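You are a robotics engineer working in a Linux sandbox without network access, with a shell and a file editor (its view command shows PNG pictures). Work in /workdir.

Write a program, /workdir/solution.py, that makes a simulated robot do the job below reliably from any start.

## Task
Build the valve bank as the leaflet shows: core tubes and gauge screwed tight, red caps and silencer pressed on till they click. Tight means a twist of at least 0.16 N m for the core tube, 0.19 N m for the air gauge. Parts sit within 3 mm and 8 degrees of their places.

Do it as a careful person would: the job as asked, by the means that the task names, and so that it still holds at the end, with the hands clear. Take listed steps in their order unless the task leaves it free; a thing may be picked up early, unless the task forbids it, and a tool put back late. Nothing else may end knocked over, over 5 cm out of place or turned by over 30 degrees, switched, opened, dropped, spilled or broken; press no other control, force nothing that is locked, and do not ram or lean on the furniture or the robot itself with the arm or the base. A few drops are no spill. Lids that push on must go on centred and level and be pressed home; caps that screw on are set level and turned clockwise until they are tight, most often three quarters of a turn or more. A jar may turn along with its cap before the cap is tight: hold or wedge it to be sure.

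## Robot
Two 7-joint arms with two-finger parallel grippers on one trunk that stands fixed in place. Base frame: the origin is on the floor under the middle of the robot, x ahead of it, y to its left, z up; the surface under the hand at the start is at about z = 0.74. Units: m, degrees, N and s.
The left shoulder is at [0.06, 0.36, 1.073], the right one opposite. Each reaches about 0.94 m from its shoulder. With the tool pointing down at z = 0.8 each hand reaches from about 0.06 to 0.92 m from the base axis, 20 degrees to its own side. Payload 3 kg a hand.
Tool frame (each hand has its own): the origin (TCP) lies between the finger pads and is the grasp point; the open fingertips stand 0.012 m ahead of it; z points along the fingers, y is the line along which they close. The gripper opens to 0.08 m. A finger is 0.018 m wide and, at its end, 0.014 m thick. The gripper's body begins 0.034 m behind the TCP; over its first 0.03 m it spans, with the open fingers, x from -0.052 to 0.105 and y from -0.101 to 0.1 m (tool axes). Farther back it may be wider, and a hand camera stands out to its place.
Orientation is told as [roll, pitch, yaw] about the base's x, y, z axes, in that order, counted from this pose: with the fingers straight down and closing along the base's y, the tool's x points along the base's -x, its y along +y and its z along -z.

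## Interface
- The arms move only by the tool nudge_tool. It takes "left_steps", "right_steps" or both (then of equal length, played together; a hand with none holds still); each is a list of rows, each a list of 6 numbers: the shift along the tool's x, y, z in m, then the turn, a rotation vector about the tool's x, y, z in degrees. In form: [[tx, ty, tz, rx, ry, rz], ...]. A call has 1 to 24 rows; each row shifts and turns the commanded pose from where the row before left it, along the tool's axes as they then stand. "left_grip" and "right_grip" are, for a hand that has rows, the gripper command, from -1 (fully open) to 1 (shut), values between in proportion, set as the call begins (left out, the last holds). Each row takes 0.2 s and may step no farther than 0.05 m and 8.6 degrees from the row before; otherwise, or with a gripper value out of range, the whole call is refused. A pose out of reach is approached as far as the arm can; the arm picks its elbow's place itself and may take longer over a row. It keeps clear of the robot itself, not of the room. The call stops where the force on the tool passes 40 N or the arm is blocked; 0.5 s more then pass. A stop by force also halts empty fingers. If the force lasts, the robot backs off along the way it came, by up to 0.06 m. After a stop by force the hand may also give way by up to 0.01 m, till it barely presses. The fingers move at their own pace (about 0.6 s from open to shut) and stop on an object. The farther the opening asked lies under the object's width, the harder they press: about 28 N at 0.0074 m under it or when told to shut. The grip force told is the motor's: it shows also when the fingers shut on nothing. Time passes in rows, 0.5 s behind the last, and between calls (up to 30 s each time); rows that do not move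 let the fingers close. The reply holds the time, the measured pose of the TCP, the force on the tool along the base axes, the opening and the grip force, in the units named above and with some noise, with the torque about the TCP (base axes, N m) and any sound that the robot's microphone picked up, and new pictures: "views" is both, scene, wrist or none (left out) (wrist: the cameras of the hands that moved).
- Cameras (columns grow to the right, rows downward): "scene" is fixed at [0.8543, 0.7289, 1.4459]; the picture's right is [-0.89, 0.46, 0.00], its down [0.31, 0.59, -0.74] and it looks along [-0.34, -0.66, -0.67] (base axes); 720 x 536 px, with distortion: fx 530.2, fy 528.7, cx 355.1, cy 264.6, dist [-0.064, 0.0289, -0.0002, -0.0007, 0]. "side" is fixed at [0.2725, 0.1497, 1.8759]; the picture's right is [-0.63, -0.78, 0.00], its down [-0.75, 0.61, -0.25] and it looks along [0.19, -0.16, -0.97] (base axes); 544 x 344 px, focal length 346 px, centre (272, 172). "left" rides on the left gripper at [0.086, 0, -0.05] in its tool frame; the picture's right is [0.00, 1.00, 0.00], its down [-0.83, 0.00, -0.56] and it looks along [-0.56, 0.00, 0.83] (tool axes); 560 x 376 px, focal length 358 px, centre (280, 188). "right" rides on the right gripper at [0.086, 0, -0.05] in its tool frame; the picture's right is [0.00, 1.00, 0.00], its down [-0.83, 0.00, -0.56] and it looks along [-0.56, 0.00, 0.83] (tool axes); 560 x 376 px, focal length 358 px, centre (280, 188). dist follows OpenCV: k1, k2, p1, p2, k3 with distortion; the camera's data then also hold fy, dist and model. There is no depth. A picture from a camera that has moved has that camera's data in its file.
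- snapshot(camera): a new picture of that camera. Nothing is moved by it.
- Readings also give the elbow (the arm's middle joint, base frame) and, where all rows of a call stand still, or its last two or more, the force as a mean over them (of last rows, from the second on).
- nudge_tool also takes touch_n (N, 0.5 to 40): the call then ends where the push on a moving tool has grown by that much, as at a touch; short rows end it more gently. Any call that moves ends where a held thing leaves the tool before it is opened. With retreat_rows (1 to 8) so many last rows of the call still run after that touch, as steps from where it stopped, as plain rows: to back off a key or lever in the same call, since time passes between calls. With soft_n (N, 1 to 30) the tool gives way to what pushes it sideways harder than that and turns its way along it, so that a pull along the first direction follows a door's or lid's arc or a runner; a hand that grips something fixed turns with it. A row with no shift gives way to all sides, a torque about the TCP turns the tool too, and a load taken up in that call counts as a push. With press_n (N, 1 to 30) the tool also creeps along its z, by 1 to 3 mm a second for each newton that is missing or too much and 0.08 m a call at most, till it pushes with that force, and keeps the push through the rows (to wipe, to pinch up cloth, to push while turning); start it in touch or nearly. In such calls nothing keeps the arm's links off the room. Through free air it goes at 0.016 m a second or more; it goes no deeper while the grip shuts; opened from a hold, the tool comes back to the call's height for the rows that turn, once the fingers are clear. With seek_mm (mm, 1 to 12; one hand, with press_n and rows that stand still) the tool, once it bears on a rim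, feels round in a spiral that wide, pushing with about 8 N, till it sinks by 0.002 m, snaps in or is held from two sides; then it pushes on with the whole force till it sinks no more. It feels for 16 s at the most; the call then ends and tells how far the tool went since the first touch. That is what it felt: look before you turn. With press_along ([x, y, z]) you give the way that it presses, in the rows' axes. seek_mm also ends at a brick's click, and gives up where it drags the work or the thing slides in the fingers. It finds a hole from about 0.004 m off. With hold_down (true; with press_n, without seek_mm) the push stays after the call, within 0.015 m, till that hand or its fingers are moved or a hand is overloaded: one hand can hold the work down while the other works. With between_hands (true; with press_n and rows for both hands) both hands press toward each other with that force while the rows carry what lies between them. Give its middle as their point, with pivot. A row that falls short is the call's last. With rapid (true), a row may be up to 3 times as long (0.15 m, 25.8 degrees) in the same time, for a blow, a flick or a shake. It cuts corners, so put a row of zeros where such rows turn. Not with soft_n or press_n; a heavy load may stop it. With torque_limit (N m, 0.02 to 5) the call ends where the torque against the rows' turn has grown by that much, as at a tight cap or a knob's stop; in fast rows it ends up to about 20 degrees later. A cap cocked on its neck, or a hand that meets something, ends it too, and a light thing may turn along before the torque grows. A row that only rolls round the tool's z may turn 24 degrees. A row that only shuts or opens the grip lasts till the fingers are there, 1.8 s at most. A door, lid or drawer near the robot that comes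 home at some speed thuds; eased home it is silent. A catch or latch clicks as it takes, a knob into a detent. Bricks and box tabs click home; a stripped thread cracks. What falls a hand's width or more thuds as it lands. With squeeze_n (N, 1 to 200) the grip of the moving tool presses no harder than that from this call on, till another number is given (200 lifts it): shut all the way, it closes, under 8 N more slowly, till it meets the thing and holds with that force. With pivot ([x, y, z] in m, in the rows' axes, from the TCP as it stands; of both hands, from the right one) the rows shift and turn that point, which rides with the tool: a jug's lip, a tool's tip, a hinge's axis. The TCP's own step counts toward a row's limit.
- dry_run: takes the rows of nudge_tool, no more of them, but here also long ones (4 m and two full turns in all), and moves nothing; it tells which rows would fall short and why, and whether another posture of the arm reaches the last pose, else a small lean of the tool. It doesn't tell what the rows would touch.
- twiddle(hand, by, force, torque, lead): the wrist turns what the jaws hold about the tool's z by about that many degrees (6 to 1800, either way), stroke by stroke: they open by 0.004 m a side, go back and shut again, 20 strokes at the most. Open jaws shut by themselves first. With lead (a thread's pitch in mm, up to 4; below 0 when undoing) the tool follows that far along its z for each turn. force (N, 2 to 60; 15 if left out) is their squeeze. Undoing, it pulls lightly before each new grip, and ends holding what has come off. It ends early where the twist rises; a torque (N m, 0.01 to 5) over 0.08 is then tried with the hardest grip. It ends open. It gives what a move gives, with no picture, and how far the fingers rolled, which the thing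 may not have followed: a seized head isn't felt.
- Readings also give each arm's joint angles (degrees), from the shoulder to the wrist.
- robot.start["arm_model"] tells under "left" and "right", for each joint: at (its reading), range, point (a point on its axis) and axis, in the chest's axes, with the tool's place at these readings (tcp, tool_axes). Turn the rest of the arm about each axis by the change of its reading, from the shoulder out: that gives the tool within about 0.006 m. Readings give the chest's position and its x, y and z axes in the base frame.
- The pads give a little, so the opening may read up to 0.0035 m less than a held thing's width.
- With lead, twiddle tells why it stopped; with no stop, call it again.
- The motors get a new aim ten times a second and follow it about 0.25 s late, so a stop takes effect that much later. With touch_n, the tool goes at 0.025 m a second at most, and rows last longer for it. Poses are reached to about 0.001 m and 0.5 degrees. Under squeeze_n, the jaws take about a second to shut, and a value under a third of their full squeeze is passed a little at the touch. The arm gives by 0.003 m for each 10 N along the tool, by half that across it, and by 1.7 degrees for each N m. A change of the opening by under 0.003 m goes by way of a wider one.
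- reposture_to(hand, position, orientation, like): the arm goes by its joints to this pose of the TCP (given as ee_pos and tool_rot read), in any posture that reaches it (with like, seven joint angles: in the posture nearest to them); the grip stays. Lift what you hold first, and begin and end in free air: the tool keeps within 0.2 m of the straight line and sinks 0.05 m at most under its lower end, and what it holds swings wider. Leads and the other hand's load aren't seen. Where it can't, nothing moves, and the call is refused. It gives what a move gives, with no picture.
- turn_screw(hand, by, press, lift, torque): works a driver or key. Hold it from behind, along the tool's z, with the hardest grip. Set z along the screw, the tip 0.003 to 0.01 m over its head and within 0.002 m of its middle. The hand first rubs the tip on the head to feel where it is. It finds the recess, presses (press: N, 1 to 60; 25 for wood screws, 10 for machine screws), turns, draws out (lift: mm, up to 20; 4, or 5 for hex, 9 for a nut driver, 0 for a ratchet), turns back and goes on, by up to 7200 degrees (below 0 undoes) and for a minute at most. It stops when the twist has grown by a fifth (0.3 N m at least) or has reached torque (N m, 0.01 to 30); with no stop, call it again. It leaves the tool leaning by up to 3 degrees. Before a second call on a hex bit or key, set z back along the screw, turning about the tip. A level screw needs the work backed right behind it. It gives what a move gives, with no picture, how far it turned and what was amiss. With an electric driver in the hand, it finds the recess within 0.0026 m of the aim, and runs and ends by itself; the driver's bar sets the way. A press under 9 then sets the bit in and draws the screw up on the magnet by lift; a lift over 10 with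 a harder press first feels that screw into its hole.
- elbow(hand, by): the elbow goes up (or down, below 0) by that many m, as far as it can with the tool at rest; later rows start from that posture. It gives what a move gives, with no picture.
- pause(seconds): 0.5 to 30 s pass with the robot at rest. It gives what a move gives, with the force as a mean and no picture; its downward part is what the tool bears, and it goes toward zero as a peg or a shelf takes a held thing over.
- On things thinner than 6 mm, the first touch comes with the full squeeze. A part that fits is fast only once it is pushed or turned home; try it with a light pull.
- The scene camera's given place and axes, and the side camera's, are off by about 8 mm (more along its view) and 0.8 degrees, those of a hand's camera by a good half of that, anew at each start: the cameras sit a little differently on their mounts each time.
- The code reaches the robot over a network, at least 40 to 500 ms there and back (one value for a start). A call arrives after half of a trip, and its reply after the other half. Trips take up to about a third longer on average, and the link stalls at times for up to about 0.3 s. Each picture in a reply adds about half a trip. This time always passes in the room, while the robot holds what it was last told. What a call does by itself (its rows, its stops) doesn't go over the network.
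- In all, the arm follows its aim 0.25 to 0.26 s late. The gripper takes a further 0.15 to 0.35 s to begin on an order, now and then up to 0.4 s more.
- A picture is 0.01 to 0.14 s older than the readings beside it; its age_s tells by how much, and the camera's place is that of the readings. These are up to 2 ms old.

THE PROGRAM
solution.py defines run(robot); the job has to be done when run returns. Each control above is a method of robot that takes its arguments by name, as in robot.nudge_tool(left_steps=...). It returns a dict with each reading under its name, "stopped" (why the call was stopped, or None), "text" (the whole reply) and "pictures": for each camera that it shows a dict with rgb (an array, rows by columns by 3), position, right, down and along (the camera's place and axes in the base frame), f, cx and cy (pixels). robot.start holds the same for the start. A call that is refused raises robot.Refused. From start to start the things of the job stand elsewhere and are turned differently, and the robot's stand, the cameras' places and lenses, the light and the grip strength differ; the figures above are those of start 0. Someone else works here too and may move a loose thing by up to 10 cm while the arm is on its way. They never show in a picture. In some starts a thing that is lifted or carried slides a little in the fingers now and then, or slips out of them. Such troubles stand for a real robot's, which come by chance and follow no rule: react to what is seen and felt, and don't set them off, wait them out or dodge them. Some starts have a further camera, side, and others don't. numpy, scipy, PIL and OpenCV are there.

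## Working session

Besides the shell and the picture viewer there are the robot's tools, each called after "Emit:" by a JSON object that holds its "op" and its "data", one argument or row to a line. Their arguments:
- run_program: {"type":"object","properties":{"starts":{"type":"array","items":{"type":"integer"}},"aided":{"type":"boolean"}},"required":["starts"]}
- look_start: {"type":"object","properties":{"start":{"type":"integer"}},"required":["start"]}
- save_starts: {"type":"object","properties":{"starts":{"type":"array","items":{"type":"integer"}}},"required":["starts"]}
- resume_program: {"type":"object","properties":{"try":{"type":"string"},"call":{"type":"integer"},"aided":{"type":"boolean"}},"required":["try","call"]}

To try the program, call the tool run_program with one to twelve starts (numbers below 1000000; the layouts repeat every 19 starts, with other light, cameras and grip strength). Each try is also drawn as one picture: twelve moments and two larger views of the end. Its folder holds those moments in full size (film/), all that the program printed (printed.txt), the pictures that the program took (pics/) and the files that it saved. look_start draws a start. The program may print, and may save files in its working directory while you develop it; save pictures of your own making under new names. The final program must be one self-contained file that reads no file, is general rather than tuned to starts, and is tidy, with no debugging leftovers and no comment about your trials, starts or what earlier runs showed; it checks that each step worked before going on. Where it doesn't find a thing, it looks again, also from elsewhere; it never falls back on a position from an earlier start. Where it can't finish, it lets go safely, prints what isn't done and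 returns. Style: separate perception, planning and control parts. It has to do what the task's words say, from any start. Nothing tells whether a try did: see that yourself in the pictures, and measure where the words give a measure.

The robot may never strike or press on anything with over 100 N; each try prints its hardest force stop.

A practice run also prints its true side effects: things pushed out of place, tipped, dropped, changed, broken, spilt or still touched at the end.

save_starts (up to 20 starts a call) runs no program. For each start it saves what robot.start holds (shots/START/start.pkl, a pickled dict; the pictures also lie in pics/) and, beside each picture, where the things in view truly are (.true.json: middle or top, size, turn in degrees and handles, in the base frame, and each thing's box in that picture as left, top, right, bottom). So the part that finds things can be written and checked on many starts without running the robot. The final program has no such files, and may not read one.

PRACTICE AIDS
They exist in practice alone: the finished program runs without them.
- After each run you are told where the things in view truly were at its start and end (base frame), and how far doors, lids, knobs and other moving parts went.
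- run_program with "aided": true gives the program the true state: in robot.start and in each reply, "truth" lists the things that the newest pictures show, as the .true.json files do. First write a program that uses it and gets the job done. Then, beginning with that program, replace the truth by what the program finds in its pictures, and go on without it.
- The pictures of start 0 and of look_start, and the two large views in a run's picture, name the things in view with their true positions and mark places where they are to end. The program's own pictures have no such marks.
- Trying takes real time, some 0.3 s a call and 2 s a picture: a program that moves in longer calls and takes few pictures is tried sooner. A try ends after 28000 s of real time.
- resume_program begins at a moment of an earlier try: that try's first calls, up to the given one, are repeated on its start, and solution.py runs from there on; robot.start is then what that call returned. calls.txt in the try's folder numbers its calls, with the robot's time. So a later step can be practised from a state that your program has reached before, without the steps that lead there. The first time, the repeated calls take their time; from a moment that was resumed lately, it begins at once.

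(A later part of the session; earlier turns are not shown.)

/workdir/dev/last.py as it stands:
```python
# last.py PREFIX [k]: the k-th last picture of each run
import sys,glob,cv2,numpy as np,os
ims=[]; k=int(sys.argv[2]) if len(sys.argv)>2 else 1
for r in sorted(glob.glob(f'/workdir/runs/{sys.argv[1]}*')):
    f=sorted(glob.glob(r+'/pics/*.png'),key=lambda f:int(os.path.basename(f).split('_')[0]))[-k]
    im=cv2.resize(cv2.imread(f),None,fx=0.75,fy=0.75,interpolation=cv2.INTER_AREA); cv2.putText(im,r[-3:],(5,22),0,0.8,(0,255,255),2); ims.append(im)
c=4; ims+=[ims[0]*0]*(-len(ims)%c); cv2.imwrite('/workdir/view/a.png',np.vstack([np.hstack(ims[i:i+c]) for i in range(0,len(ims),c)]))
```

Emit:
{"op": "run_program", "data": {
  "starts": [216,217,218,219,220,221,222,223,224,225,226,227]
}}

```text
start 216: the program ran to its end; ended at 1257 s after 777 calls; force stops 0; side effects: none; picture: runs/026_start216/film.png
truly, at the start (base frame, m): valve plunger middle [0.504, -0.066, 0.759], turned 176.0 degrees; valve coil middle [0.736, 0.429, 0.757], turned 27.0 degrees; valve plunger middle [0.771, 0.092, 0.759], turned -96.0 degrees; valve coil middle [0.782, 0.25, 0.757], turned -38.0 degrees; valve plunger middle [0.773, -0.307, 0.759], turned 39.0 degrees; valve coil middle [0.795, -0.137, 0.757], turned -17.0 degrees; valve plunger middle [0.511, -0.366, 0.759], turned -101.0 degrees; valve coil middle [0.561, -0.557, 0.757], turned 114.0 degrees; core tube middle [0.465, 0.43, 0.767], turned -89.0 degrees; coil cap middle [0.788, -0.058, 0.747], turned 107.0 degrees; core tube middle [0.709, 0.206, 0.767], turned -88.0 degrees; coil cap middle [0.794, 0.045, 0.747], turned -165.0 degrees; core tube middle [0.539, -0.235, 0.767], turned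 85.0 degrees; coil cap middle [0.925, -0.353, 0.747], turned -132.0 degrees; core tube middle [0.67, -0.432, 0.767], turned -133.0 degrees; coil cap middle [0.487, -0.468, 0.747], turned -97.0 degrees
truly, at the end (base frame, m): valve coil middle [0.64, 0.02, 0.805], turned -90.0 degrees; valve coil middle [0.64, -0.04, 0.805], turned -90.0 degrees; valve coil middle [0.64, -0.1, 0.805], turned -91.0 degrees; valve coil middle [0.64, -0.16, 0.805], turned -90.0 degrees; core tube middle [0.618, 0.02, 0.803], turned 20.0 degrees; coil cap middle [0.618, -0.04, 0.83], turned 157.0 degrees; core tube middle [0.618, -0.04, 0.803], turned 26.0 degrees; coil cap middle [0.618, 0.02, 0.83], turned 160.0 degrees; core tube middle [0.618, -0.1, 0.803], turned -130.0 degrees; coil cap middle [0.618, -0.1, 0.83], turned 137.0 degrees; core tube middle [0.618, -0.16, 0.803], turned 32.0 degrees; coil cap middle [0.618, -0.16, 0.83], turned -36.0 degrees; air gauge middle [0.618, -0.22, 0.788], turned 176.0 degrees; exhaust silencer middle [0.618, 0.08, 0.786], turned 151.0 degrees; plunger block middle [0.583, -0.39, 0.751], turned -90.0 degrees
Trying again: the coil is not where it was thought to be.
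The valve bank is built.

start 217: the program ran to its end; ended at 1440 s after 796 calls; force stops 0; side effects: none; picture: runs/026_start217/film.png
truly, at the start (base frame, m): valve plunger middle [0.456, 0.057, 0.759], turned 90.0 degrees; valve coil middle [0.708, 0.409, 0.757], turned -112.0 degrees; valve plunger middle [0.688, 0.281, 0.759], turned -146.0 degrees; valve coil middle [0.407, 0.251, 0.757], turned 126.0 degrees; valve plunger middle [0.607, -0.041, 0.767], turned -46.0 degrees; valve coil middle [0.842, -0.364, 0.757], turned -106.0 degrees; valve plunger middle [0.484, 0.11, 0.759], turned 61.0 degrees; valve coil middle [0.385, -0.109, 0.757], turned -88.0 degrees; core tube middle [0.456, 0.378, 0.767], turned 40.0 degrees; coil cap middle [0.647, 0.345, 0.747], turned 103.0 degrees; core tube middle [0.694, 0.094, 0.767], turned 78.0 degrees; coil cap middle [0.625, 0.548, 0.747], turned 81.0 degrees; core tube middle [0.622, -0.298, 0.767], turned 39.0 degrees; coil cap middle [0.443, 0.005, 0.747], turned -165.0 degrees; core tube middle [0.474, -0.268, 0.767], turned 117.0 degrees; coil cap middle [0.72, 0.026, 0.747], turned 23.0 degrees
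truly, at the end (base frame, m): valve coil middle [0.59, 0.17, 0.805], turned -90.0 degrees; valve coil middle [0.59, 0.11, 0.805], turned -89.0 degrees; valve coil middle [0.59, -0.01, 0.805], turned -90.0 degrees; valve coil middle [0.59, 0.05, 0.805], turned -90.0 degrees; core tube middle [0.568, 0.17, 0.803], turned 149.0 degrees; coil cap middle [0.568, 0.11, 0.83], turned 62.0 degrees; core tube middle [0.568, 0.11, 0.803], turned -143.0 degrees; coil cap middle [0.568, 0.17, 0.83], turned 20.0 degrees; core tube middle [0.568, -0.01, 0.803], turned -153.0 degrees; coil cap middle [0.568, -0.01, 0.83], turned -165.0 degrees; core tube middle [0.568, 0.05, 0.803], turned -63.0 degrees; coil cap middle [0.568, 0.05, 0.83], turned 103.0 degrees; air gauge middle [0.568, -0.07, 0.788], turned -168.0 degrees; exhaust silencer middle [0.568, 0.23, 0.786], turned -122.0 degrees; plunger block middle [0.533, 0.4, 0.751], turned -90.0 degrees; plunger block middle [0.533, -0.24, 0.751], turned -90.0 degrees
Trying again: the left arm was held up: stopped in row 7 (left hand): the held thing left the tool; the commanded pose is now the measured one.
Trying again: the fingers have no room at the cap.
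The valve bank is built.

start 218: the program ran to its end; ended at 1895 s after 939 calls; force stops 0; side effects: none; picture: runs/026_start218/film.png
truly, at the start (base frame, m): valve plunger middle [0.714, 0.431, 0.759], turned 51.0 degrees; valve coil middle [0.902, 0.514, 0.757], turned 53.0 degrees; valve plunger middle [0.763, 0.041, 0.759], turned -112.0 degrees; valve coil middle [0.695, 0.272, 0.757], turned 166.0 degrees; valve plunger middle [0.801, -0.476, 0.759], turned 42.0 degrees; valve coil middle [0.549, 0.062, 0.757], turned -90.0 degrees; valve plunger middle [0.834, -0.121, 0.759], turned -156.0 degrees; valve coil middle [0.604, -0.528, 0.757], turned -118.0 degrees; core tube middle [0.505, 0.277, 0.767], turned 158.0 degrees; coil cap middle [0.791, 0.207, 0.747], turned 141.0 degrees; core tube middle [0.81, 0.342, 0.767], turned 175.0 degrees; coil cap middle [0.787, 0.128, 0.747], turned 48.0 degrees; core tube middle [0.738, -0.3, 0.767], turned 65.0 degrees; coil cap middle [0.797, -0.417, 0.747], turned 166.0 degrees; core tube middle [0.801, -0.223, 0.767], turned 171.0 degrees; coil cap middle [0.495, -0.12, 0.747], turned 110.0 degrees
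truly, at the end (base frame, m): valve coil middle [0.69, 0.07, 0.805], turned -90.0 degrees; valve coil middle [0.69, 0.01, 0.805], turned -90.0 degrees; valve coil middle [0.69, -0.05, 0.805], turned -90.0 degrees; valve coil middle [0.69, -0.11, 0.805], turned -90.0 degrees; core tube middle [0.668, 0.01, 0.803], turned -72.0 degrees; coil cap middle [0.668, 0.07, 0.83], turned 106.0 degrees; core tube middle [0.668, 0.07, 0.803], turned -66.0 degrees; coil cap middle [0.668, 0.01, 0.83], turned 88.0 degrees; core tube middle [0.668, -0.11, 0.803], turned -140.0 degrees; coil cap middle [0.668, -0.11, 0.83], turned -144.0 degrees; core tube middle [0.668, -0.05, 0.803], turned -44.0 degrees; coil cap middle [0.668, -0.05, 0.83], turned 128.0 degrees; air gauge middle [0.668, -0.17, 0.788], turned -148.0 degrees; exhaust silencer middle [0.668, 0.13, 0.786], turned 145.0 degrees; plunger block middle [0.632, -0.34, 0.751], turned -91.0 degrees
Trying again: the right arm was held up: stopped in row 7 (right hand): the held thing left the tool; the commanded pose is now the measured one.
Trying again: the right arm was held up: stopped in row 9 (right hand): the held thing left the tool; the commanded pose is now the measured one.
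Trying again: the air gauge does not go into its seat.
Trying again: the coil is not where it was thought to be.
The valve bank is built.

start 219: the program ran to its end; ended at 1491 s after 903 calls; force stops 0; side effects: none; picture: runs/026_start219/film.png
truly, at the start (base frame, m): valve plunger middle [0.798, 0.086, 0.759], turned -132.0 degrees; valve coil middle [0.792, -0.003, 0.757], turned -155.0 degrees; valve plunger middle [0.615, 0.513, 0.759], turned -25.0 degrees; valve coil middle [0.777, 0.44, 0.757], turned 163.0 degrees; valve plunger middle [0.857, -0.404, 0.759], turned 12.0 degrees; valve coil middle [0.786, -0.106, 0.757], turned 16.0 degrees; valve plunger middle [0.876, -0.233, 0.759], turned -41.0 degrees; valve coil middle [0.584, -0.173, 0.757], turned 171.0 degrees; core tube middle [0.737, 0.568, 0.767], turned -172.0 degrees; coil cap middle [0.734, 0.268, 0.747], turned 124.0 degrees; core tube middle [0.816, 0.254, 0.767], turned -170.0 degrees; coil cap middle [0.837, 0.155, 0.747], turned 59.0 degrees; core tube middle [0.66, -0.37, 0.767], turned -127.0 degrees; coil cap middle [0.861, -0.276, 0.747], turned -38.0 degrees; core tube middle [0.676, -0.251, 0.767], turned -49.0 degrees; coil cap middle [0.623, -0.316, 0.747], turned 66.0 degrees
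truly, at the end (base frame, m): valve coil middle [0.69, 0.06, 0.805], turned -90.0 degrees; valve plunger middle [0.668, 0.12, 0.787], turned -53.0 degrees; valve coil middle [0.69, 0.12, 0.805], turned -90.0 degrees; valve plunger middle [0.668, -0.06, 0.787], turned 46.0 degrees; valve coil middle [0.69, 0.0, 0.805], turned -90.0 degrees; valve plunger middle [0.668, 0.0, 0.787], turned 23.0 degrees; valve coil middle [0.69, -0.06, 0.805], turned -90.0 degrees; core tube middle [0.668, 0.12, 0.803], turned -72.0 degrees; coil cap middle [0.668, 0.12, 0.83], turned 83.0 degrees; coil cap middle [0.668, 0.06, 0.83], turned -11.0 degrees; core tube middle [0.668, -0.06, 0.803], turned 38.0 degrees; coil cap middle [0.668, 0.0, 0.83], turned 54.0 degrees; core tube middle [0.668, 0.0, 0.803], turned 112.0 degrees; coil cap middle [0.668, -0.06, 0.83], turned 106.0 degrees; air gauge middle [0.668, -0.12, 0.788], turned 9.0 degrees; exhaust silencer middle [0.668, 0.18, 0.786], turned 104.0 degrees
Trying again: the left arm was held up: stopped in row 8 (left hand): the held thing left the tool; the commanded pose is now the measured one.
The valve bank is built.

start 220: the program ran to its end; ended at 1368 s after 810 calls; force stops 0; side effects: none; picture: runs/026_start220/film.png
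truly, at the start (base frame, m): valve plunger middle [0.524, 0.357, 0.759], turned 61.0 degrees; valve coil middle [0.704, 0.377, 0.757], turned 32.0 degrees; valve plunger middle [0.625, 0.428, 0.759], turned -115.0 degrees; valve coil middle [0.739, 0.084, 0.757], turned -25.0 degrees; valve plunger middle [0.53, -0.392, 0.759], turned 129.0 degrees; valve coil middle [0.479, 0.079, 0.757], turned 30.0 degrees; valve plunger middle [0.721, 0.015, 0.759], turned 29.0 degrees; valve coil middle [0.733, -0.341, 0.757], turned -107.0 degrees; core tube middle [0.835, 0.371, 0.767], turned -90.0 degrees; coil cap middle [0.573, 0.501, 0.747], turned -48.0 degrees; core tube middle [0.735, 0.216, 0.767], turned 166.0 degrees; coil cap middle [0.845, 0.305, 0.747], turned 48.0 degrees; core tube middle [0.771, -0.044, 0.767], turned 148.0 degrees; coil cap middle [0.782, -0.403, 0.747], turned 53.0 degrees; core tube middle [0.717, -0.491, 0.767], turned 148.0 degrees; coil cap middle [0.772, -0.122, 0.747], turned -94.0 degrees
truly, at the end (base frame, m): valve coil middle [0.64, 0.12, 0.805], turned -90.0 degrees; valve coil middle [0.64, 0.0, 0.805], turned -90.0 degrees; valve coil middle [0.64, 0.06, 0.805], turned -90.0 degrees; valve coil middle [0.64, -0.06, 0.805], turned -90.0 degrees; core tube middle [0.618, 0.12, 0.803], turned 22.0 degrees; coil cap middle [0.618, 0.12, 0.83], turned -108.0 degrees; core tube middle [0.618, 0.06, 0.803], turned -63.0 degrees; coil cap middle [0.618, 0.06, 0.83], turned 9.0 degrees; core tube middle [0.618, 0.0, 0.803], turned -23.0 degrees; coil cap middle [0.618, -0.06, 0.83], turned 103.0 degrees; core tube middle [0.618, -0.06, 0.803], turned -22.0 degrees; coil cap middle [0.618, 0.0, 0.83], turned -13.0 degrees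; air gauge middle [0.618, -0.12, 0.788], turned -146.0 degrees; exhaust silencer middle [0.618, 0.18, 0.786], turned 32.0 degrees; plunger block middle [0.583, 0.35, 0.751], turned -90.0 degrees; plunger block middle [0.583, -0.29, 0.751], turned -90.0 degrees
The valve bank is built.

start 221: the program ran to its end; ended at 1532 s after 836 calls; force stops 0; side effects: none; picture: runs/026_start221/film.png
truly, at the start (base frame, m): valve plunger middle [0.629, 0.419, 0.759], turned -61.0 degrees; valve coil middle [0.437, 0.239, 0.757], turned 27.0 degrees; valve plunger middle [0.655, 0.173, 0.759], turned -52.0 degrees; valve coil middle [0.717, 0.009, 0.757], turned -72.0 degrees; valve plunger middle [0.697, -0.116, 0.759], turned 134.0 degrees; valve coil middle [0.618, -0.271, 0.757], turned 72.0 degrees; valve plunger middle [0.63, -0.518, 0.759], turned 126.0 degrees; valve coil middle [0.392, -0.245, 0.757], turned -64.0 degrees; core tube middle [0.691, 0.452, 0.767], turned 29.0 degrees; coil cap middle [0.881, 0.322, 0.747], turned 21.0 degrees; core tube middle [0.671, 0.285, 0.767], turned 157.0 degrees; coil cap middle [0.575, 0.427, 0.747], turned -118.0 degrees; core tube middle [0.66, -0.342, 0.767], turned 78.0 degrees; coil cap middle [0.591, -0.382, 0.747], turned 134.0 degrees; core tube middle [0.624, -0.455, 0.767], turned 91.0 degrees; coil cap middle [0.764, -0.265, 0.747], turned 82.0 degrees
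truly, at the end (base frame, m): valve coil middle [0.59, 0.07, 0.805], turned -90.0 degrees; valve coil middle [0.59, 0.01, 0.805], turned -90.0 degrees; valve coil middle [0.59, -0.11, 0.805], turned -90.0 degrees; valve plunger middle [0.568, -0.11, 0.787], turned 172.0 degrees; valve coil middle [0.59, -0.05, 0.805], turned -90.0 degrees; core tube middle [0.568, 0.07, 0.803], turned 139.0 degrees; coil cap middle [0.568, 0.01, 0.83], turned -49.0 degrees; core tube middle [0.568, 0.01, 0.803], turned -98.0 degrees; coil cap middle [0.568, 0.07, 0.83], turned -169.0 degrees; core tube middle [0.568, -0.05, 0.803], turned -111.0 degrees; coil cap middle [0.568, -0.11, 0.83], turned -156.0 degrees; core tube middle [0.568, -0.11, 0.803], turned 166.0 degrees; coil cap middle [0.568, -0.05, 0.83], turned 120.0 degrees; air gauge middle [0.568, -0.17, 0.788], turned -58.0 degrees; exhaust silencer middle [0.568, 0.13, 0.786], turned -165.0 degrees; plunger block middle [0.533, -0.34, 0.751], turned -90.0 degrees
Trying again: the right arm was held up: stopped in row 8 (right hand): the held thing left the tool; the commanded pose is now the measured one.
Trying again: the air gauge is not where it was thought to be.
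The valve bank is built.

start 222: the program ran to its end; ended at 1327 s after 780 calls; force stops 0; side effects: none; picture: runs/026_start222/film.png
truly, at the start (base frame, m): valve plunger middle [0.525, 0.498, 0.759], turned 67.0 degrees; valve coil middle [0.594, 0.593, 0.757], turned 45.0 degrees; valve plunger middle [0.718, 0.403, 0.746], turned -177.0 degrees; valve coil middle [0.676, 0.346, 0.757], turned 46.0 degrees; valve plunger middle [0.764, 0.041, 0.759], turned -116.0 degrees; valve coil middle [0.683, -0.139, 0.757], turned -35.0 degrees; valve plunger middle [0.665, -0.274, 0.759], turned 28.0 degrees; valve coil middle [0.658, -0.352, 0.757], turned 179.0 degrees; core tube middle [0.786, 0.186, 0.767], turned -123.0 degrees; coil cap middle [0.719, 0.453, 0.747], turned -76.0 degrees; core tube middle [0.745, 0.601, 0.767], turned 73.0 degrees; coil cap middle [0.78, 0.516, 0.747], turned -16.0 degrees; core tube middle [0.401, -0.304, 0.767], turned 132.0 degrees; coil cap middle [0.831, -0.347, 0.747], turned -8.0 degrees; core tube middle [0.71, -0.266, 0.767], turned 55.0 degrees; coil cap middle [0.494, -0.154, 0.747], turned -168.0 degrees
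truly, at the end (base frame, m): valve coil middle [0.64, 0.17, 0.805], turned -90.0 degrees; valve plunger middle [0.618, 0.05, 0.787], turned -85.0 degrees; valve coil middle [0.64, 0.11, 0.805], turned -91.0 degrees; valve coil middle [0.64, 0.05, 0.805], turned -90.0 degrees; valve coil middle [0.64, -0.01, 0.805], turned -90.0 degrees; core tube middle [0.618, 0.11, 0.803], turned -23.0 degrees; coil cap middle [0.618, 0.11, 0.83], turned -125.0 degrees; core tube middle [0.618, 0.17, 0.803], turned 173.0 degrees; coil cap middle [0.618, 0.17, 0.83], turned -77.0 degrees; core tube middle [0.618, -0.01, 0.803], turned -58.0 degrees; coil cap middle [0.618, -0.01, 0.83], turned 32.0 degrees; core tube middle [0.618, 0.05, 0.803], turned -135.0 degrees; coil cap middle [0.618, 0.05, 0.83], turned -149.0 degrees; air gauge middle [0.618, -0.07, 0.788], turned -17.0 degrees; exhaust silencer middle [0.618, 0.23, 0.786], turned -86.0 degrees; plunger block middle [0.583, 0.4, 0.751], turned -90.0 degrees
The valve bank is built.

start 223: the program ran to its end; ended at 1724 s after 932 calls; force stops 0; side effects: none; picture: runs/026_start223/film.png
truly, at the start (base frame, m): valve plunger middle [0.761, 0.417, 0.759], turned 149.0 degrees; valve coil middle [0.631, 0.465, 0.757], turned -179.0 degrees; valve plunger middle [0.505, 0.054, 0.759], turned 59.0 degrees; valve coil middle [0.387, 0.098, 0.757], turned -20.0 degrees; valve plunger middle [0.456, 0.046, 0.759], turned -39.0 degrees; valve coil middle [0.617, -0.264, 0.757], turned -83.0 degrees; valve plunger middle [0.655, -0.367, 0.759], turned 172.0 degrees; valve coil middle [0.424, -0.075, 0.757], turned -6.0 degrees; core tube middle [0.716, 0.166, 0.767], turned 33.0 degrees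; coil cap middle [0.493, 0.501, 0.747], turned -2.0 degrees; core tube middle [0.563, 0.416, 0.767], turned 95.0 degrees; coil cap middle [0.778, 0.365, 0.747], turned 20.0 degrees; core tube middle [0.688, -0.185, 0.767], turned -130.0 degrees; coil cap middle [0.606, -0.384, 0.747], turned 142.0 degrees; core tube middle [0.764, -0.419, 0.767], turned -85.0 degrees; coil cap middle [0.573, -0.578, 0.747], turned -152.0 degrees
truly, at the end (base frame, m): valve plunger middle [0.568, 0.07, 0.787], turned 11.0 degrees; valve coil middle [0.59, 0.07, 0.805], turned -90.0 degrees; valve plunger middle [0.568, 0.011, 0.787], turned 84.0 degrees; valve coil middle [0.59, 0.01, 0.805], turned -91.0 degrees; valve plunger middle [0.568, -0.05, 0.787], turned -53.0 degrees; valve coil middle [0.59, -0.11, 0.805], turned -90.0 degrees; valve plunger middle [0.568, -0.11, 0.787], turned -156.0 degrees; valve coil middle [0.59, -0.05, 0.805], turned -90.0 degrees; core tube middle [0.568, 0.01, 0.803], turned 148.0 degrees; coil cap middle [0.568, 0.07, 0.83], turned -61.0 degrees; core tube middle [0.568, 0.07, 0.803], turned -155.0 degrees; coil cap middle [0.568, 0.01, 0.83], turned -31.0 degrees; core tube middle [0.568, -0.05, 0.803], turned 28.0 degrees; coil cap middle [0.568, -0.05, 0.83], turned -167.0 degrees; core tube middle [0.568, -0.11, 0.803], turned -174.0 degrees; coil cap middle [0.568, -0.11, 0.83], turned -80.0 degrees
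Trying again: the left arm was held up: stopped in row 15 (left hand): the held thing left the tool; the commanded pose is now the measured one.
Trying again: the core tube is not where it was thought to be.
Trying again: the right arm was held up: stopped in row 18 (right hand): the held thing left the tool; the commanded pose is now the measured one.
The valve bank is built.

start 224: the program ran to its end; ended at 1263 s after 753 calls; force stops 0; side effects: none; picture: runs/026_start224/film.png
truly, at the start (base frame, m): valve plunger middle [0.705, 0.153, 0.759], turned 132.0 degrees; valve coil middle [0.43, 0.255, 0.757], turned 147.0 degrees; valve plunger middle [0.504, -0.023, 0.759], turned 162.0 degrees; valve coil middle [0.362, -0.006, 0.757], turned -3.0 degrees; valve plunger middle [0.763, -0.397, 0.759], turned 137.0 degrees; valve coil middle [0.698, -0.232, 0.757], turned -158.0 degrees; valve plunger middle [0.536, -0.173, 0.767], turned 67.0 degrees; valve coil middle [0.657, -0.532, 0.757], turned -140.0 degrees; core tube middle [0.778, 0.293, 0.767], turned 173.0 degrees; coil cap middle [0.601, 0.392, 0.747], turned -59.0 degrees; core tube middle [0.6, 0.261, 0.767], turned 167.0 degrees; coil cap middle [0.705, 0.209, 0.747], turned 154.0 degrees; core tube middle [0.38, -0.315, 0.767], turned -51.0 degrees; coil cap middle [0.761, -0.313, 0.747], turned -163.0 degrees; core tube middle [0.704, -0.36, 0.767], turned 46.0 degrees; coil cap middle [0.682, -0.43, 0.747], turned 55.0 degrees
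truly, at the end (base frame, m): valve coil middle [0.59, 0.02, 0.805], turned -90.0 degrees; valve coil middle [0.59, -0.04, 0.805], turned -90.0 degrees; valve coil middle [0.59, -0.099, 0.805], turned -90.0 degrees; valve coil middle [0.59, -0.16, 0.805], turned -90.0 degrees; core tube middle [0.568, 0.02, 0.803], turned -83.0 degrees; coil cap middle [0.568, 0.02, 0.83], turned -107.0 degrees; coil cap middle [0.568, -0.04, 0.83], turned 131.0 degrees; core tube middle [0.568, -0.1, 0.803], turned 102.0 degrees; coil cap middle [0.568, -0.1, 0.83], turned -123.0 degrees; coil cap middle [0.568, -0.16, 0.83], turned 105.0 degrees; air gauge middle [0.568, -0.22, 0.788], turned -119.0 degrees; exhaust silencer middle [0.568, 0.08, 0.786], turned 125.0 degrees; plunger block middle [0.533, -0.39, 0.751], turned -90.0 degrees; plunger block middle [0.533, 0.25, 0.751], turned -90.0 degrees
Trying again: the cap is not where it was thought to be.
The valve bank is built.

start 225: the program ran to its end; ended at 1331 s after 723 calls; force stops 0; side effects: none; picture: runs/026_start225/film.png
truly, at the start (base frame, m): valve plunger middle [0.514, 0.142, 0.759], turned 88.0 degrees; valve coil middle [0.416, 0.389, 0.757], turned -164.0 degrees; valve plunger middle [0.701, 0.144, 0.759], turned -80.0 degrees; valve coil middle [0.614, 0.461, 0.757], turned -37.0 degrees; valve plunger middle [0.573, -0.357, 0.759], turned -61.0 degrees; valve coil middle [0.632, -0.439, 0.757], turned -106.0 degrees; valve plunger middle [0.731, -0.087, 0.759], turned -140.0 degrees; valve coil middle [0.377, -0.07, 0.757], turned 31.0 degrees; core tube middle [0.72, 0.308, 0.767], turned -39.0 degrees; coil cap middle [0.717, 0.395, 0.747], turned -129.0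 degrees; core tube middle [0.802, 0.458, 0.767], turned 65.0 degrees; coil cap middle [0.756, 0.081, 0.747], turned -175.0 degrees; core tube middle [0.679, -0.226, 0.767], turned 0.0 degrees; coil cap middle [0.708, -0.035, 0.747], turned 146.0 degrees; core tube middle [0.688, 0.049, 0.767], turned 66.0 degrees; coil cap middle [0.638, -0.146, 0.747], turned 101.0 degrees
truly, at the end (base frame, m): valve coil middle [0.59, 0.11, 0.805], turned -90.0 degrees; valve coil middle [0.59, 0.17, 0.805], turned -90.0 degrees; valve plunger middle [0.568, -0.01, 0.787], turned -36.0 degrees; valve coil middle [0.59, -0.01, 0.805], turned -90.0 degrees; valve coil middle [0.59, 0.05, 0.805], turned -90.0 degrees; core tube middle [0.568, 0.11, 0.803], turned 82.0 degrees; coil cap middle [0.568, 0.17, 0.83], turned -178.0 degrees; core tube middle [0.568, 0.17, 0.803], turned 175.0 degrees; coil cap middle [0.568, 0.11, 0.83], turned 125.0 degrees; core tube middle [0.568, -0.01, 0.803], turned 160.0 degrees; coil cap middle [0.568, 0.05, 0.83], turned 96.0 degrees; core tube middle [0.568, 0.05, 0.803], turned -155.0 degrees; coil cap middle [0.568, -0.01, 0.83], turned 91.0 degrees; air gauge middle [0.568, -0.07, 0.788], turned 73.0 degrees; exhaust silencer middle [0.568, 0.23, 0.786], turned 76.0 degrees; plunger block middle [0.533, 0.4, 0.751], turned -90.0 degrees
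The valve bank is built.

start 226: the program ran to its end; ended at 1554 s after 841 calls; force stops 0; side effects: none; picture: runs/026_start226/film.png
truly, at the start (base frame, m): valve plunger middle [0.834, 0.36, 0.759], turned 93.0 degrees; valve coil middle [0.777, 0.223, 0.757], turned 74.0 degrees; valve plunger middle [0.814, 0.403, 0.759], turned -133.0 degrees; valve coil middle [0.79, -0.03, 0.757], turned 98.0 degrees; valve plunger middle [0.566, -0.286, 0.759], turned -144.0 degrees; valve coil middle [0.547, -0.42, 0.757], turned 71.0 degrees; valve plunger middle [0.599, -0.027, 0.759], turned -13.0 degrees; valve coil middle [0.762, -0.305, 0.757], turned -143.0 degrees; core tube middle [0.894, 0.398, 0.767], turned 61.0 degrees; coil cap middle [0.496, 0.067, 0.747], turned -42.0 degrees; core tube middle [0.697, 0.456, 0.767], turned 180.0 degrees; coil cap middle [0.694, 0.339, 0.747], turned 49.0 degrees; core tube middle [0.894, -0.343, 0.767], turned 32.0 degrees; coil cap middle [0.703, -0.566, 0.747], turned 157.0 degrees; core tube middle [0.705, -0.493, 0.767], turned 1.0 degrees; coil cap middle [0.845, -0.151, 0.747], turned 172.0 degrees
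truly, at the end (base frame, m): valve coil middle [0.69, 0.07, 0.805], turned -90.0 degrees; valve coil middle [0.69, 0.01, 0.805], turned -90.0 degrees; valve coil middle [0.69, -0.11, 0.805], turned -90.0 degrees; valve coil middle [0.69, -0.05, 0.805], turned -90.0 degrees; core tube middle [0.668, 0.01, 0.803], turned 142.0 degrees; coil cap middle [0.668, 0.01, 0.83], turned -53.0 degrees; core tube middle [0.668, 0.07, 0.803], turned -70.0 degrees; coil cap middle [0.668, 0.07, 0.83], turned -11.0 degrees; core tube middle [0.668, -0.05, 0.803], turned -123.0 degrees; coil cap middle [0.668, -0.11, 0.83], turned -145.0 degrees; core tube middle [0.668, -0.11, 0.803], turned 177.0 degrees; coil cap middle [0.668, -0.05, 0.83], turned -119.0 degrees; air gauge middle [0.668, -0.17, 0.788], turned 56.0 degrees; exhaust silencer middle [0.668, 0.13, 0.786], turned -4.0 degrees; plunger block middle [0.633, -0.34, 0.751], turned -90.0 degrees
The valve bank is built.

start 227: the program ran to its end; ended at 1264 s after 778 calls; force stops 0; side effects: none; picture: runs/026_start227/film.png
truly, at the start (base frame, m): valve plunger middle [0.652, 0.025, 0.759], turned 39.0 degrees; valve coil middle [0.703, -0.08, 0.757], turned 173.0 degrees; valve plunger middle [0.429, 0.317, 0.759], turned 85.0 degrees; valve coil middle [0.693, 0.4, 0.757], turned 177.0 degrees; valve plunger middle [0.472, -0.388, 0.759], turned -132.0 degrees; valve coil middle [0.692, -0.273, 0.757], turned -8.0 degrees; valve plunger middle [0.812, -0.485, 0.759], turned -72.0 degrees; valve coil middle [0.78, -0.337, 0.757], turned 168.0 degrees; core tube middle [0.398, 0.02, 0.767], turned -38.0 degrees; coil cap middle [0.761, 0.233, 0.747], turned -112.0 degrees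; core tube middle [0.598, 0.212, 0.767], turned 82.0 degrees; coil cap middle [0.446, 0.301, 0.747], turned -144.0 degrees; core tube middle [0.549, -0.576, 0.767], turned 10.0 degrees; coil cap middle [0.837, -0.491, 0.747], turned 49.0 degrees; core tube middle [0.894, -0.396, 0.767], turned 107.0 degrees; coil cap middle [0.663, -0.408, 0.747], turned 81.0 degrees
truly, at the end (base frame, m): valve coil middle [0.59, -0.09, 0.805], turned -90.0 degrees; valve coil middle [0.59, -0.029, 0.805], turned -90.0 degrees; valve coil middle [0.59, -0.149, 0.805], turned -90.0 degrees; valve coil middle [0.591, -0.209, 0.805], turned -90.0 degrees; core tube middle [0.568, -0.09, 0.803], turned 102.0 degrees; coil cap middle [0.568, -0.09, 0.83], turned -143.0 degrees; core tube middle [0.568, -0.03, 0.803], turned -163.0 degrees; coil cap middle [0.568, -0.03, 0.83], turned 176.0 degrees; core tube middle [0.568, -0.21, 0.803], turned -167.0 degrees; coil cap middle [0.568, -0.21, 0.83], turned 100.0 degrees; core tube middle [0.568, -0.15, 0.803], turned -49.0 degrees; coil cap middle [0.568, -0.15, 0.83], turned 130.0 degrees; air gauge middle [0.568, -0.27, 0.788], turned 141.0 degrees; exhaust silencer middle [0.568, 0.03, 0.786], turned -153.0 degrees; plunger block middle [0.56, -0.443, 0.751], turned -91.0 degrees
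The valve bank is built.
```

```bash
cd /workdir && md5sum solution.py && python dev/last.py 026 2 && ls runs | tail -20
```

```text
c7d9b224b49d93974cf148d0bbdaaa38  solution.py
025_start189
025_start190
025_start191
025_start192
025_start193
025_start194
025_start195
025_start196
026_start216
026_start217
026_start218
026_start219
026_start220
026_start221
026_start222
026_start223
026_start224
026_start225
026_start226
026_start227
```

View /workdir/view/a.png

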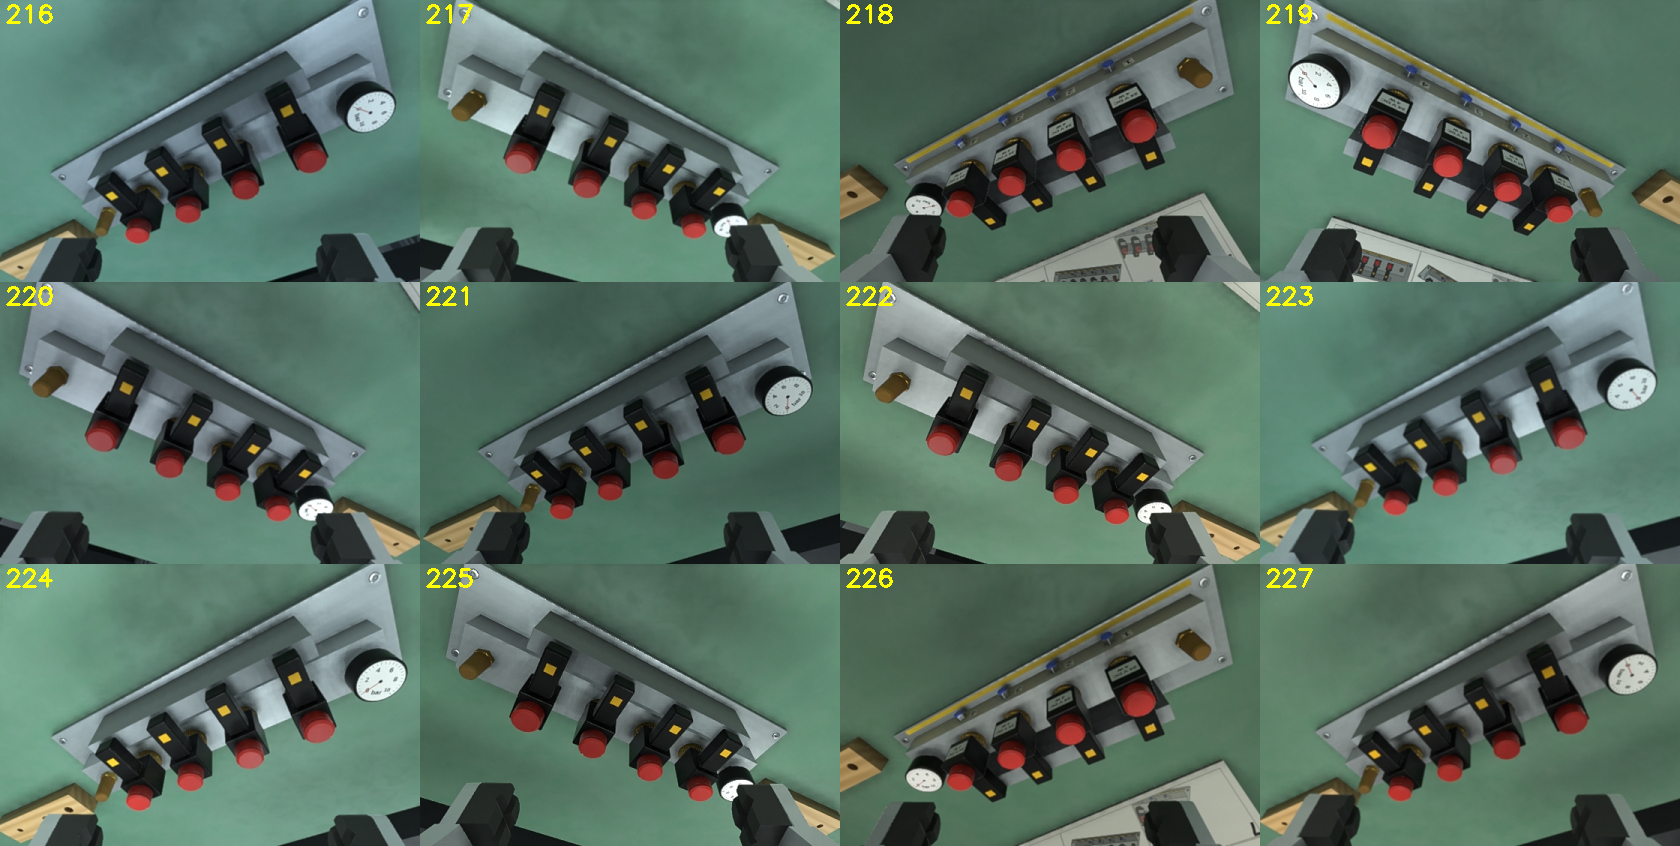

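```bash
cd /workdir && cat dev/last.py; ls runs/026_start216; for d in runs/026_*; do echo "== $d"; cat $d/printed.txt | tail -8; done
```

```text
# last.py PREFIX [k]: the k-th last picture of each run
import sys,glob,cv2,numpy as np,os
ims=[]; k=int(sys.argv[2]) if len(sys.argv)>2 else 1
for r in sorted(glob.glob(f'/workdir/runs/{sys.argv[1]}*')):
    f=sorted(glob.glob(r+'/pics/*.png'),key=lambda f:int(os.path.basename(f).split('_')[0]))[-k]
    im=cv2.resize(cv2.imread(f),None,fx=0.75,fy=0.75,interpolation=cv2.INTER_AREA); cv2.putText(im,r[-3:],(5,22),0,0.8,(0,255,255),2); ims.append(im)
c=4; ims+=[ims[0]*0]*(-len(ims)%c); cv2.imwrite('/workdir/view/a.png',np.vstack([np.hstack(ims[i:i+c]) for i in range(0,len(ims),c)]))
calls.txt
film
film.png
pics
printed.txt
solution.py
== runs/026_start216
Trying again: the coil is not where it was thought to be.
The valve bank is built.
== runs/026_start217
Trying again: the left arm was held up: stopped in row 7 (left hand): the held thing left the tool; the commanded pose is now the measured one.
Trying again: the fingers have no room at the cap.
The valve bank is built.
== runs/026_start218
Trying again: the right arm was held up: stopped in row 7 (right hand): the held thing left the tool; the commanded pose is now the measured one.
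Trying again: the right arm was held up: stopped in row 9 (right hand): the held thing left the tool; the commanded pose is now the measured one.
Trying again: the air gauge does not go into its seat.
Trying again: the coil is not where it was thought to be.
The valve bank is built.
== runs/026_start219
Trying again: the left arm was held up: stopped in row 8 (left hand): the held thing left the tool; the commanded pose is now the measured one.
The valve bank is built.
== runs/026_start220
The valve bank is built.
== runs/026_start221
Trying again: the right arm was held up: stopped in row 8 (right hand): the held thing left the tool; the commanded pose is now the measured one.
Trying again: the air gauge is not where it was thought to be.
The valve bank is built.
== runs/026_start222
The valve bank is built.
== runs/026_start223
Trying again: the left arm was held up: stopped in row 15 (left hand): the held thing left the tool; the commanded pose is now the measured one.
Trying again: the core tube is not where it was thought to be.
Trying again: the right arm was held up: stopped in row 18 (right hand): the held thing left the tool; the commanded pose is now the measured one.
The valve bank is built.
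== runs/026_start224
Trying again: the cap is not where it was thought to be.
The valve bank is built.
== runs/026_start225
The valve bank is built.
== runs/026_start226
The valve bank is built.
== runs/026_start227
The valve bank is built.
```

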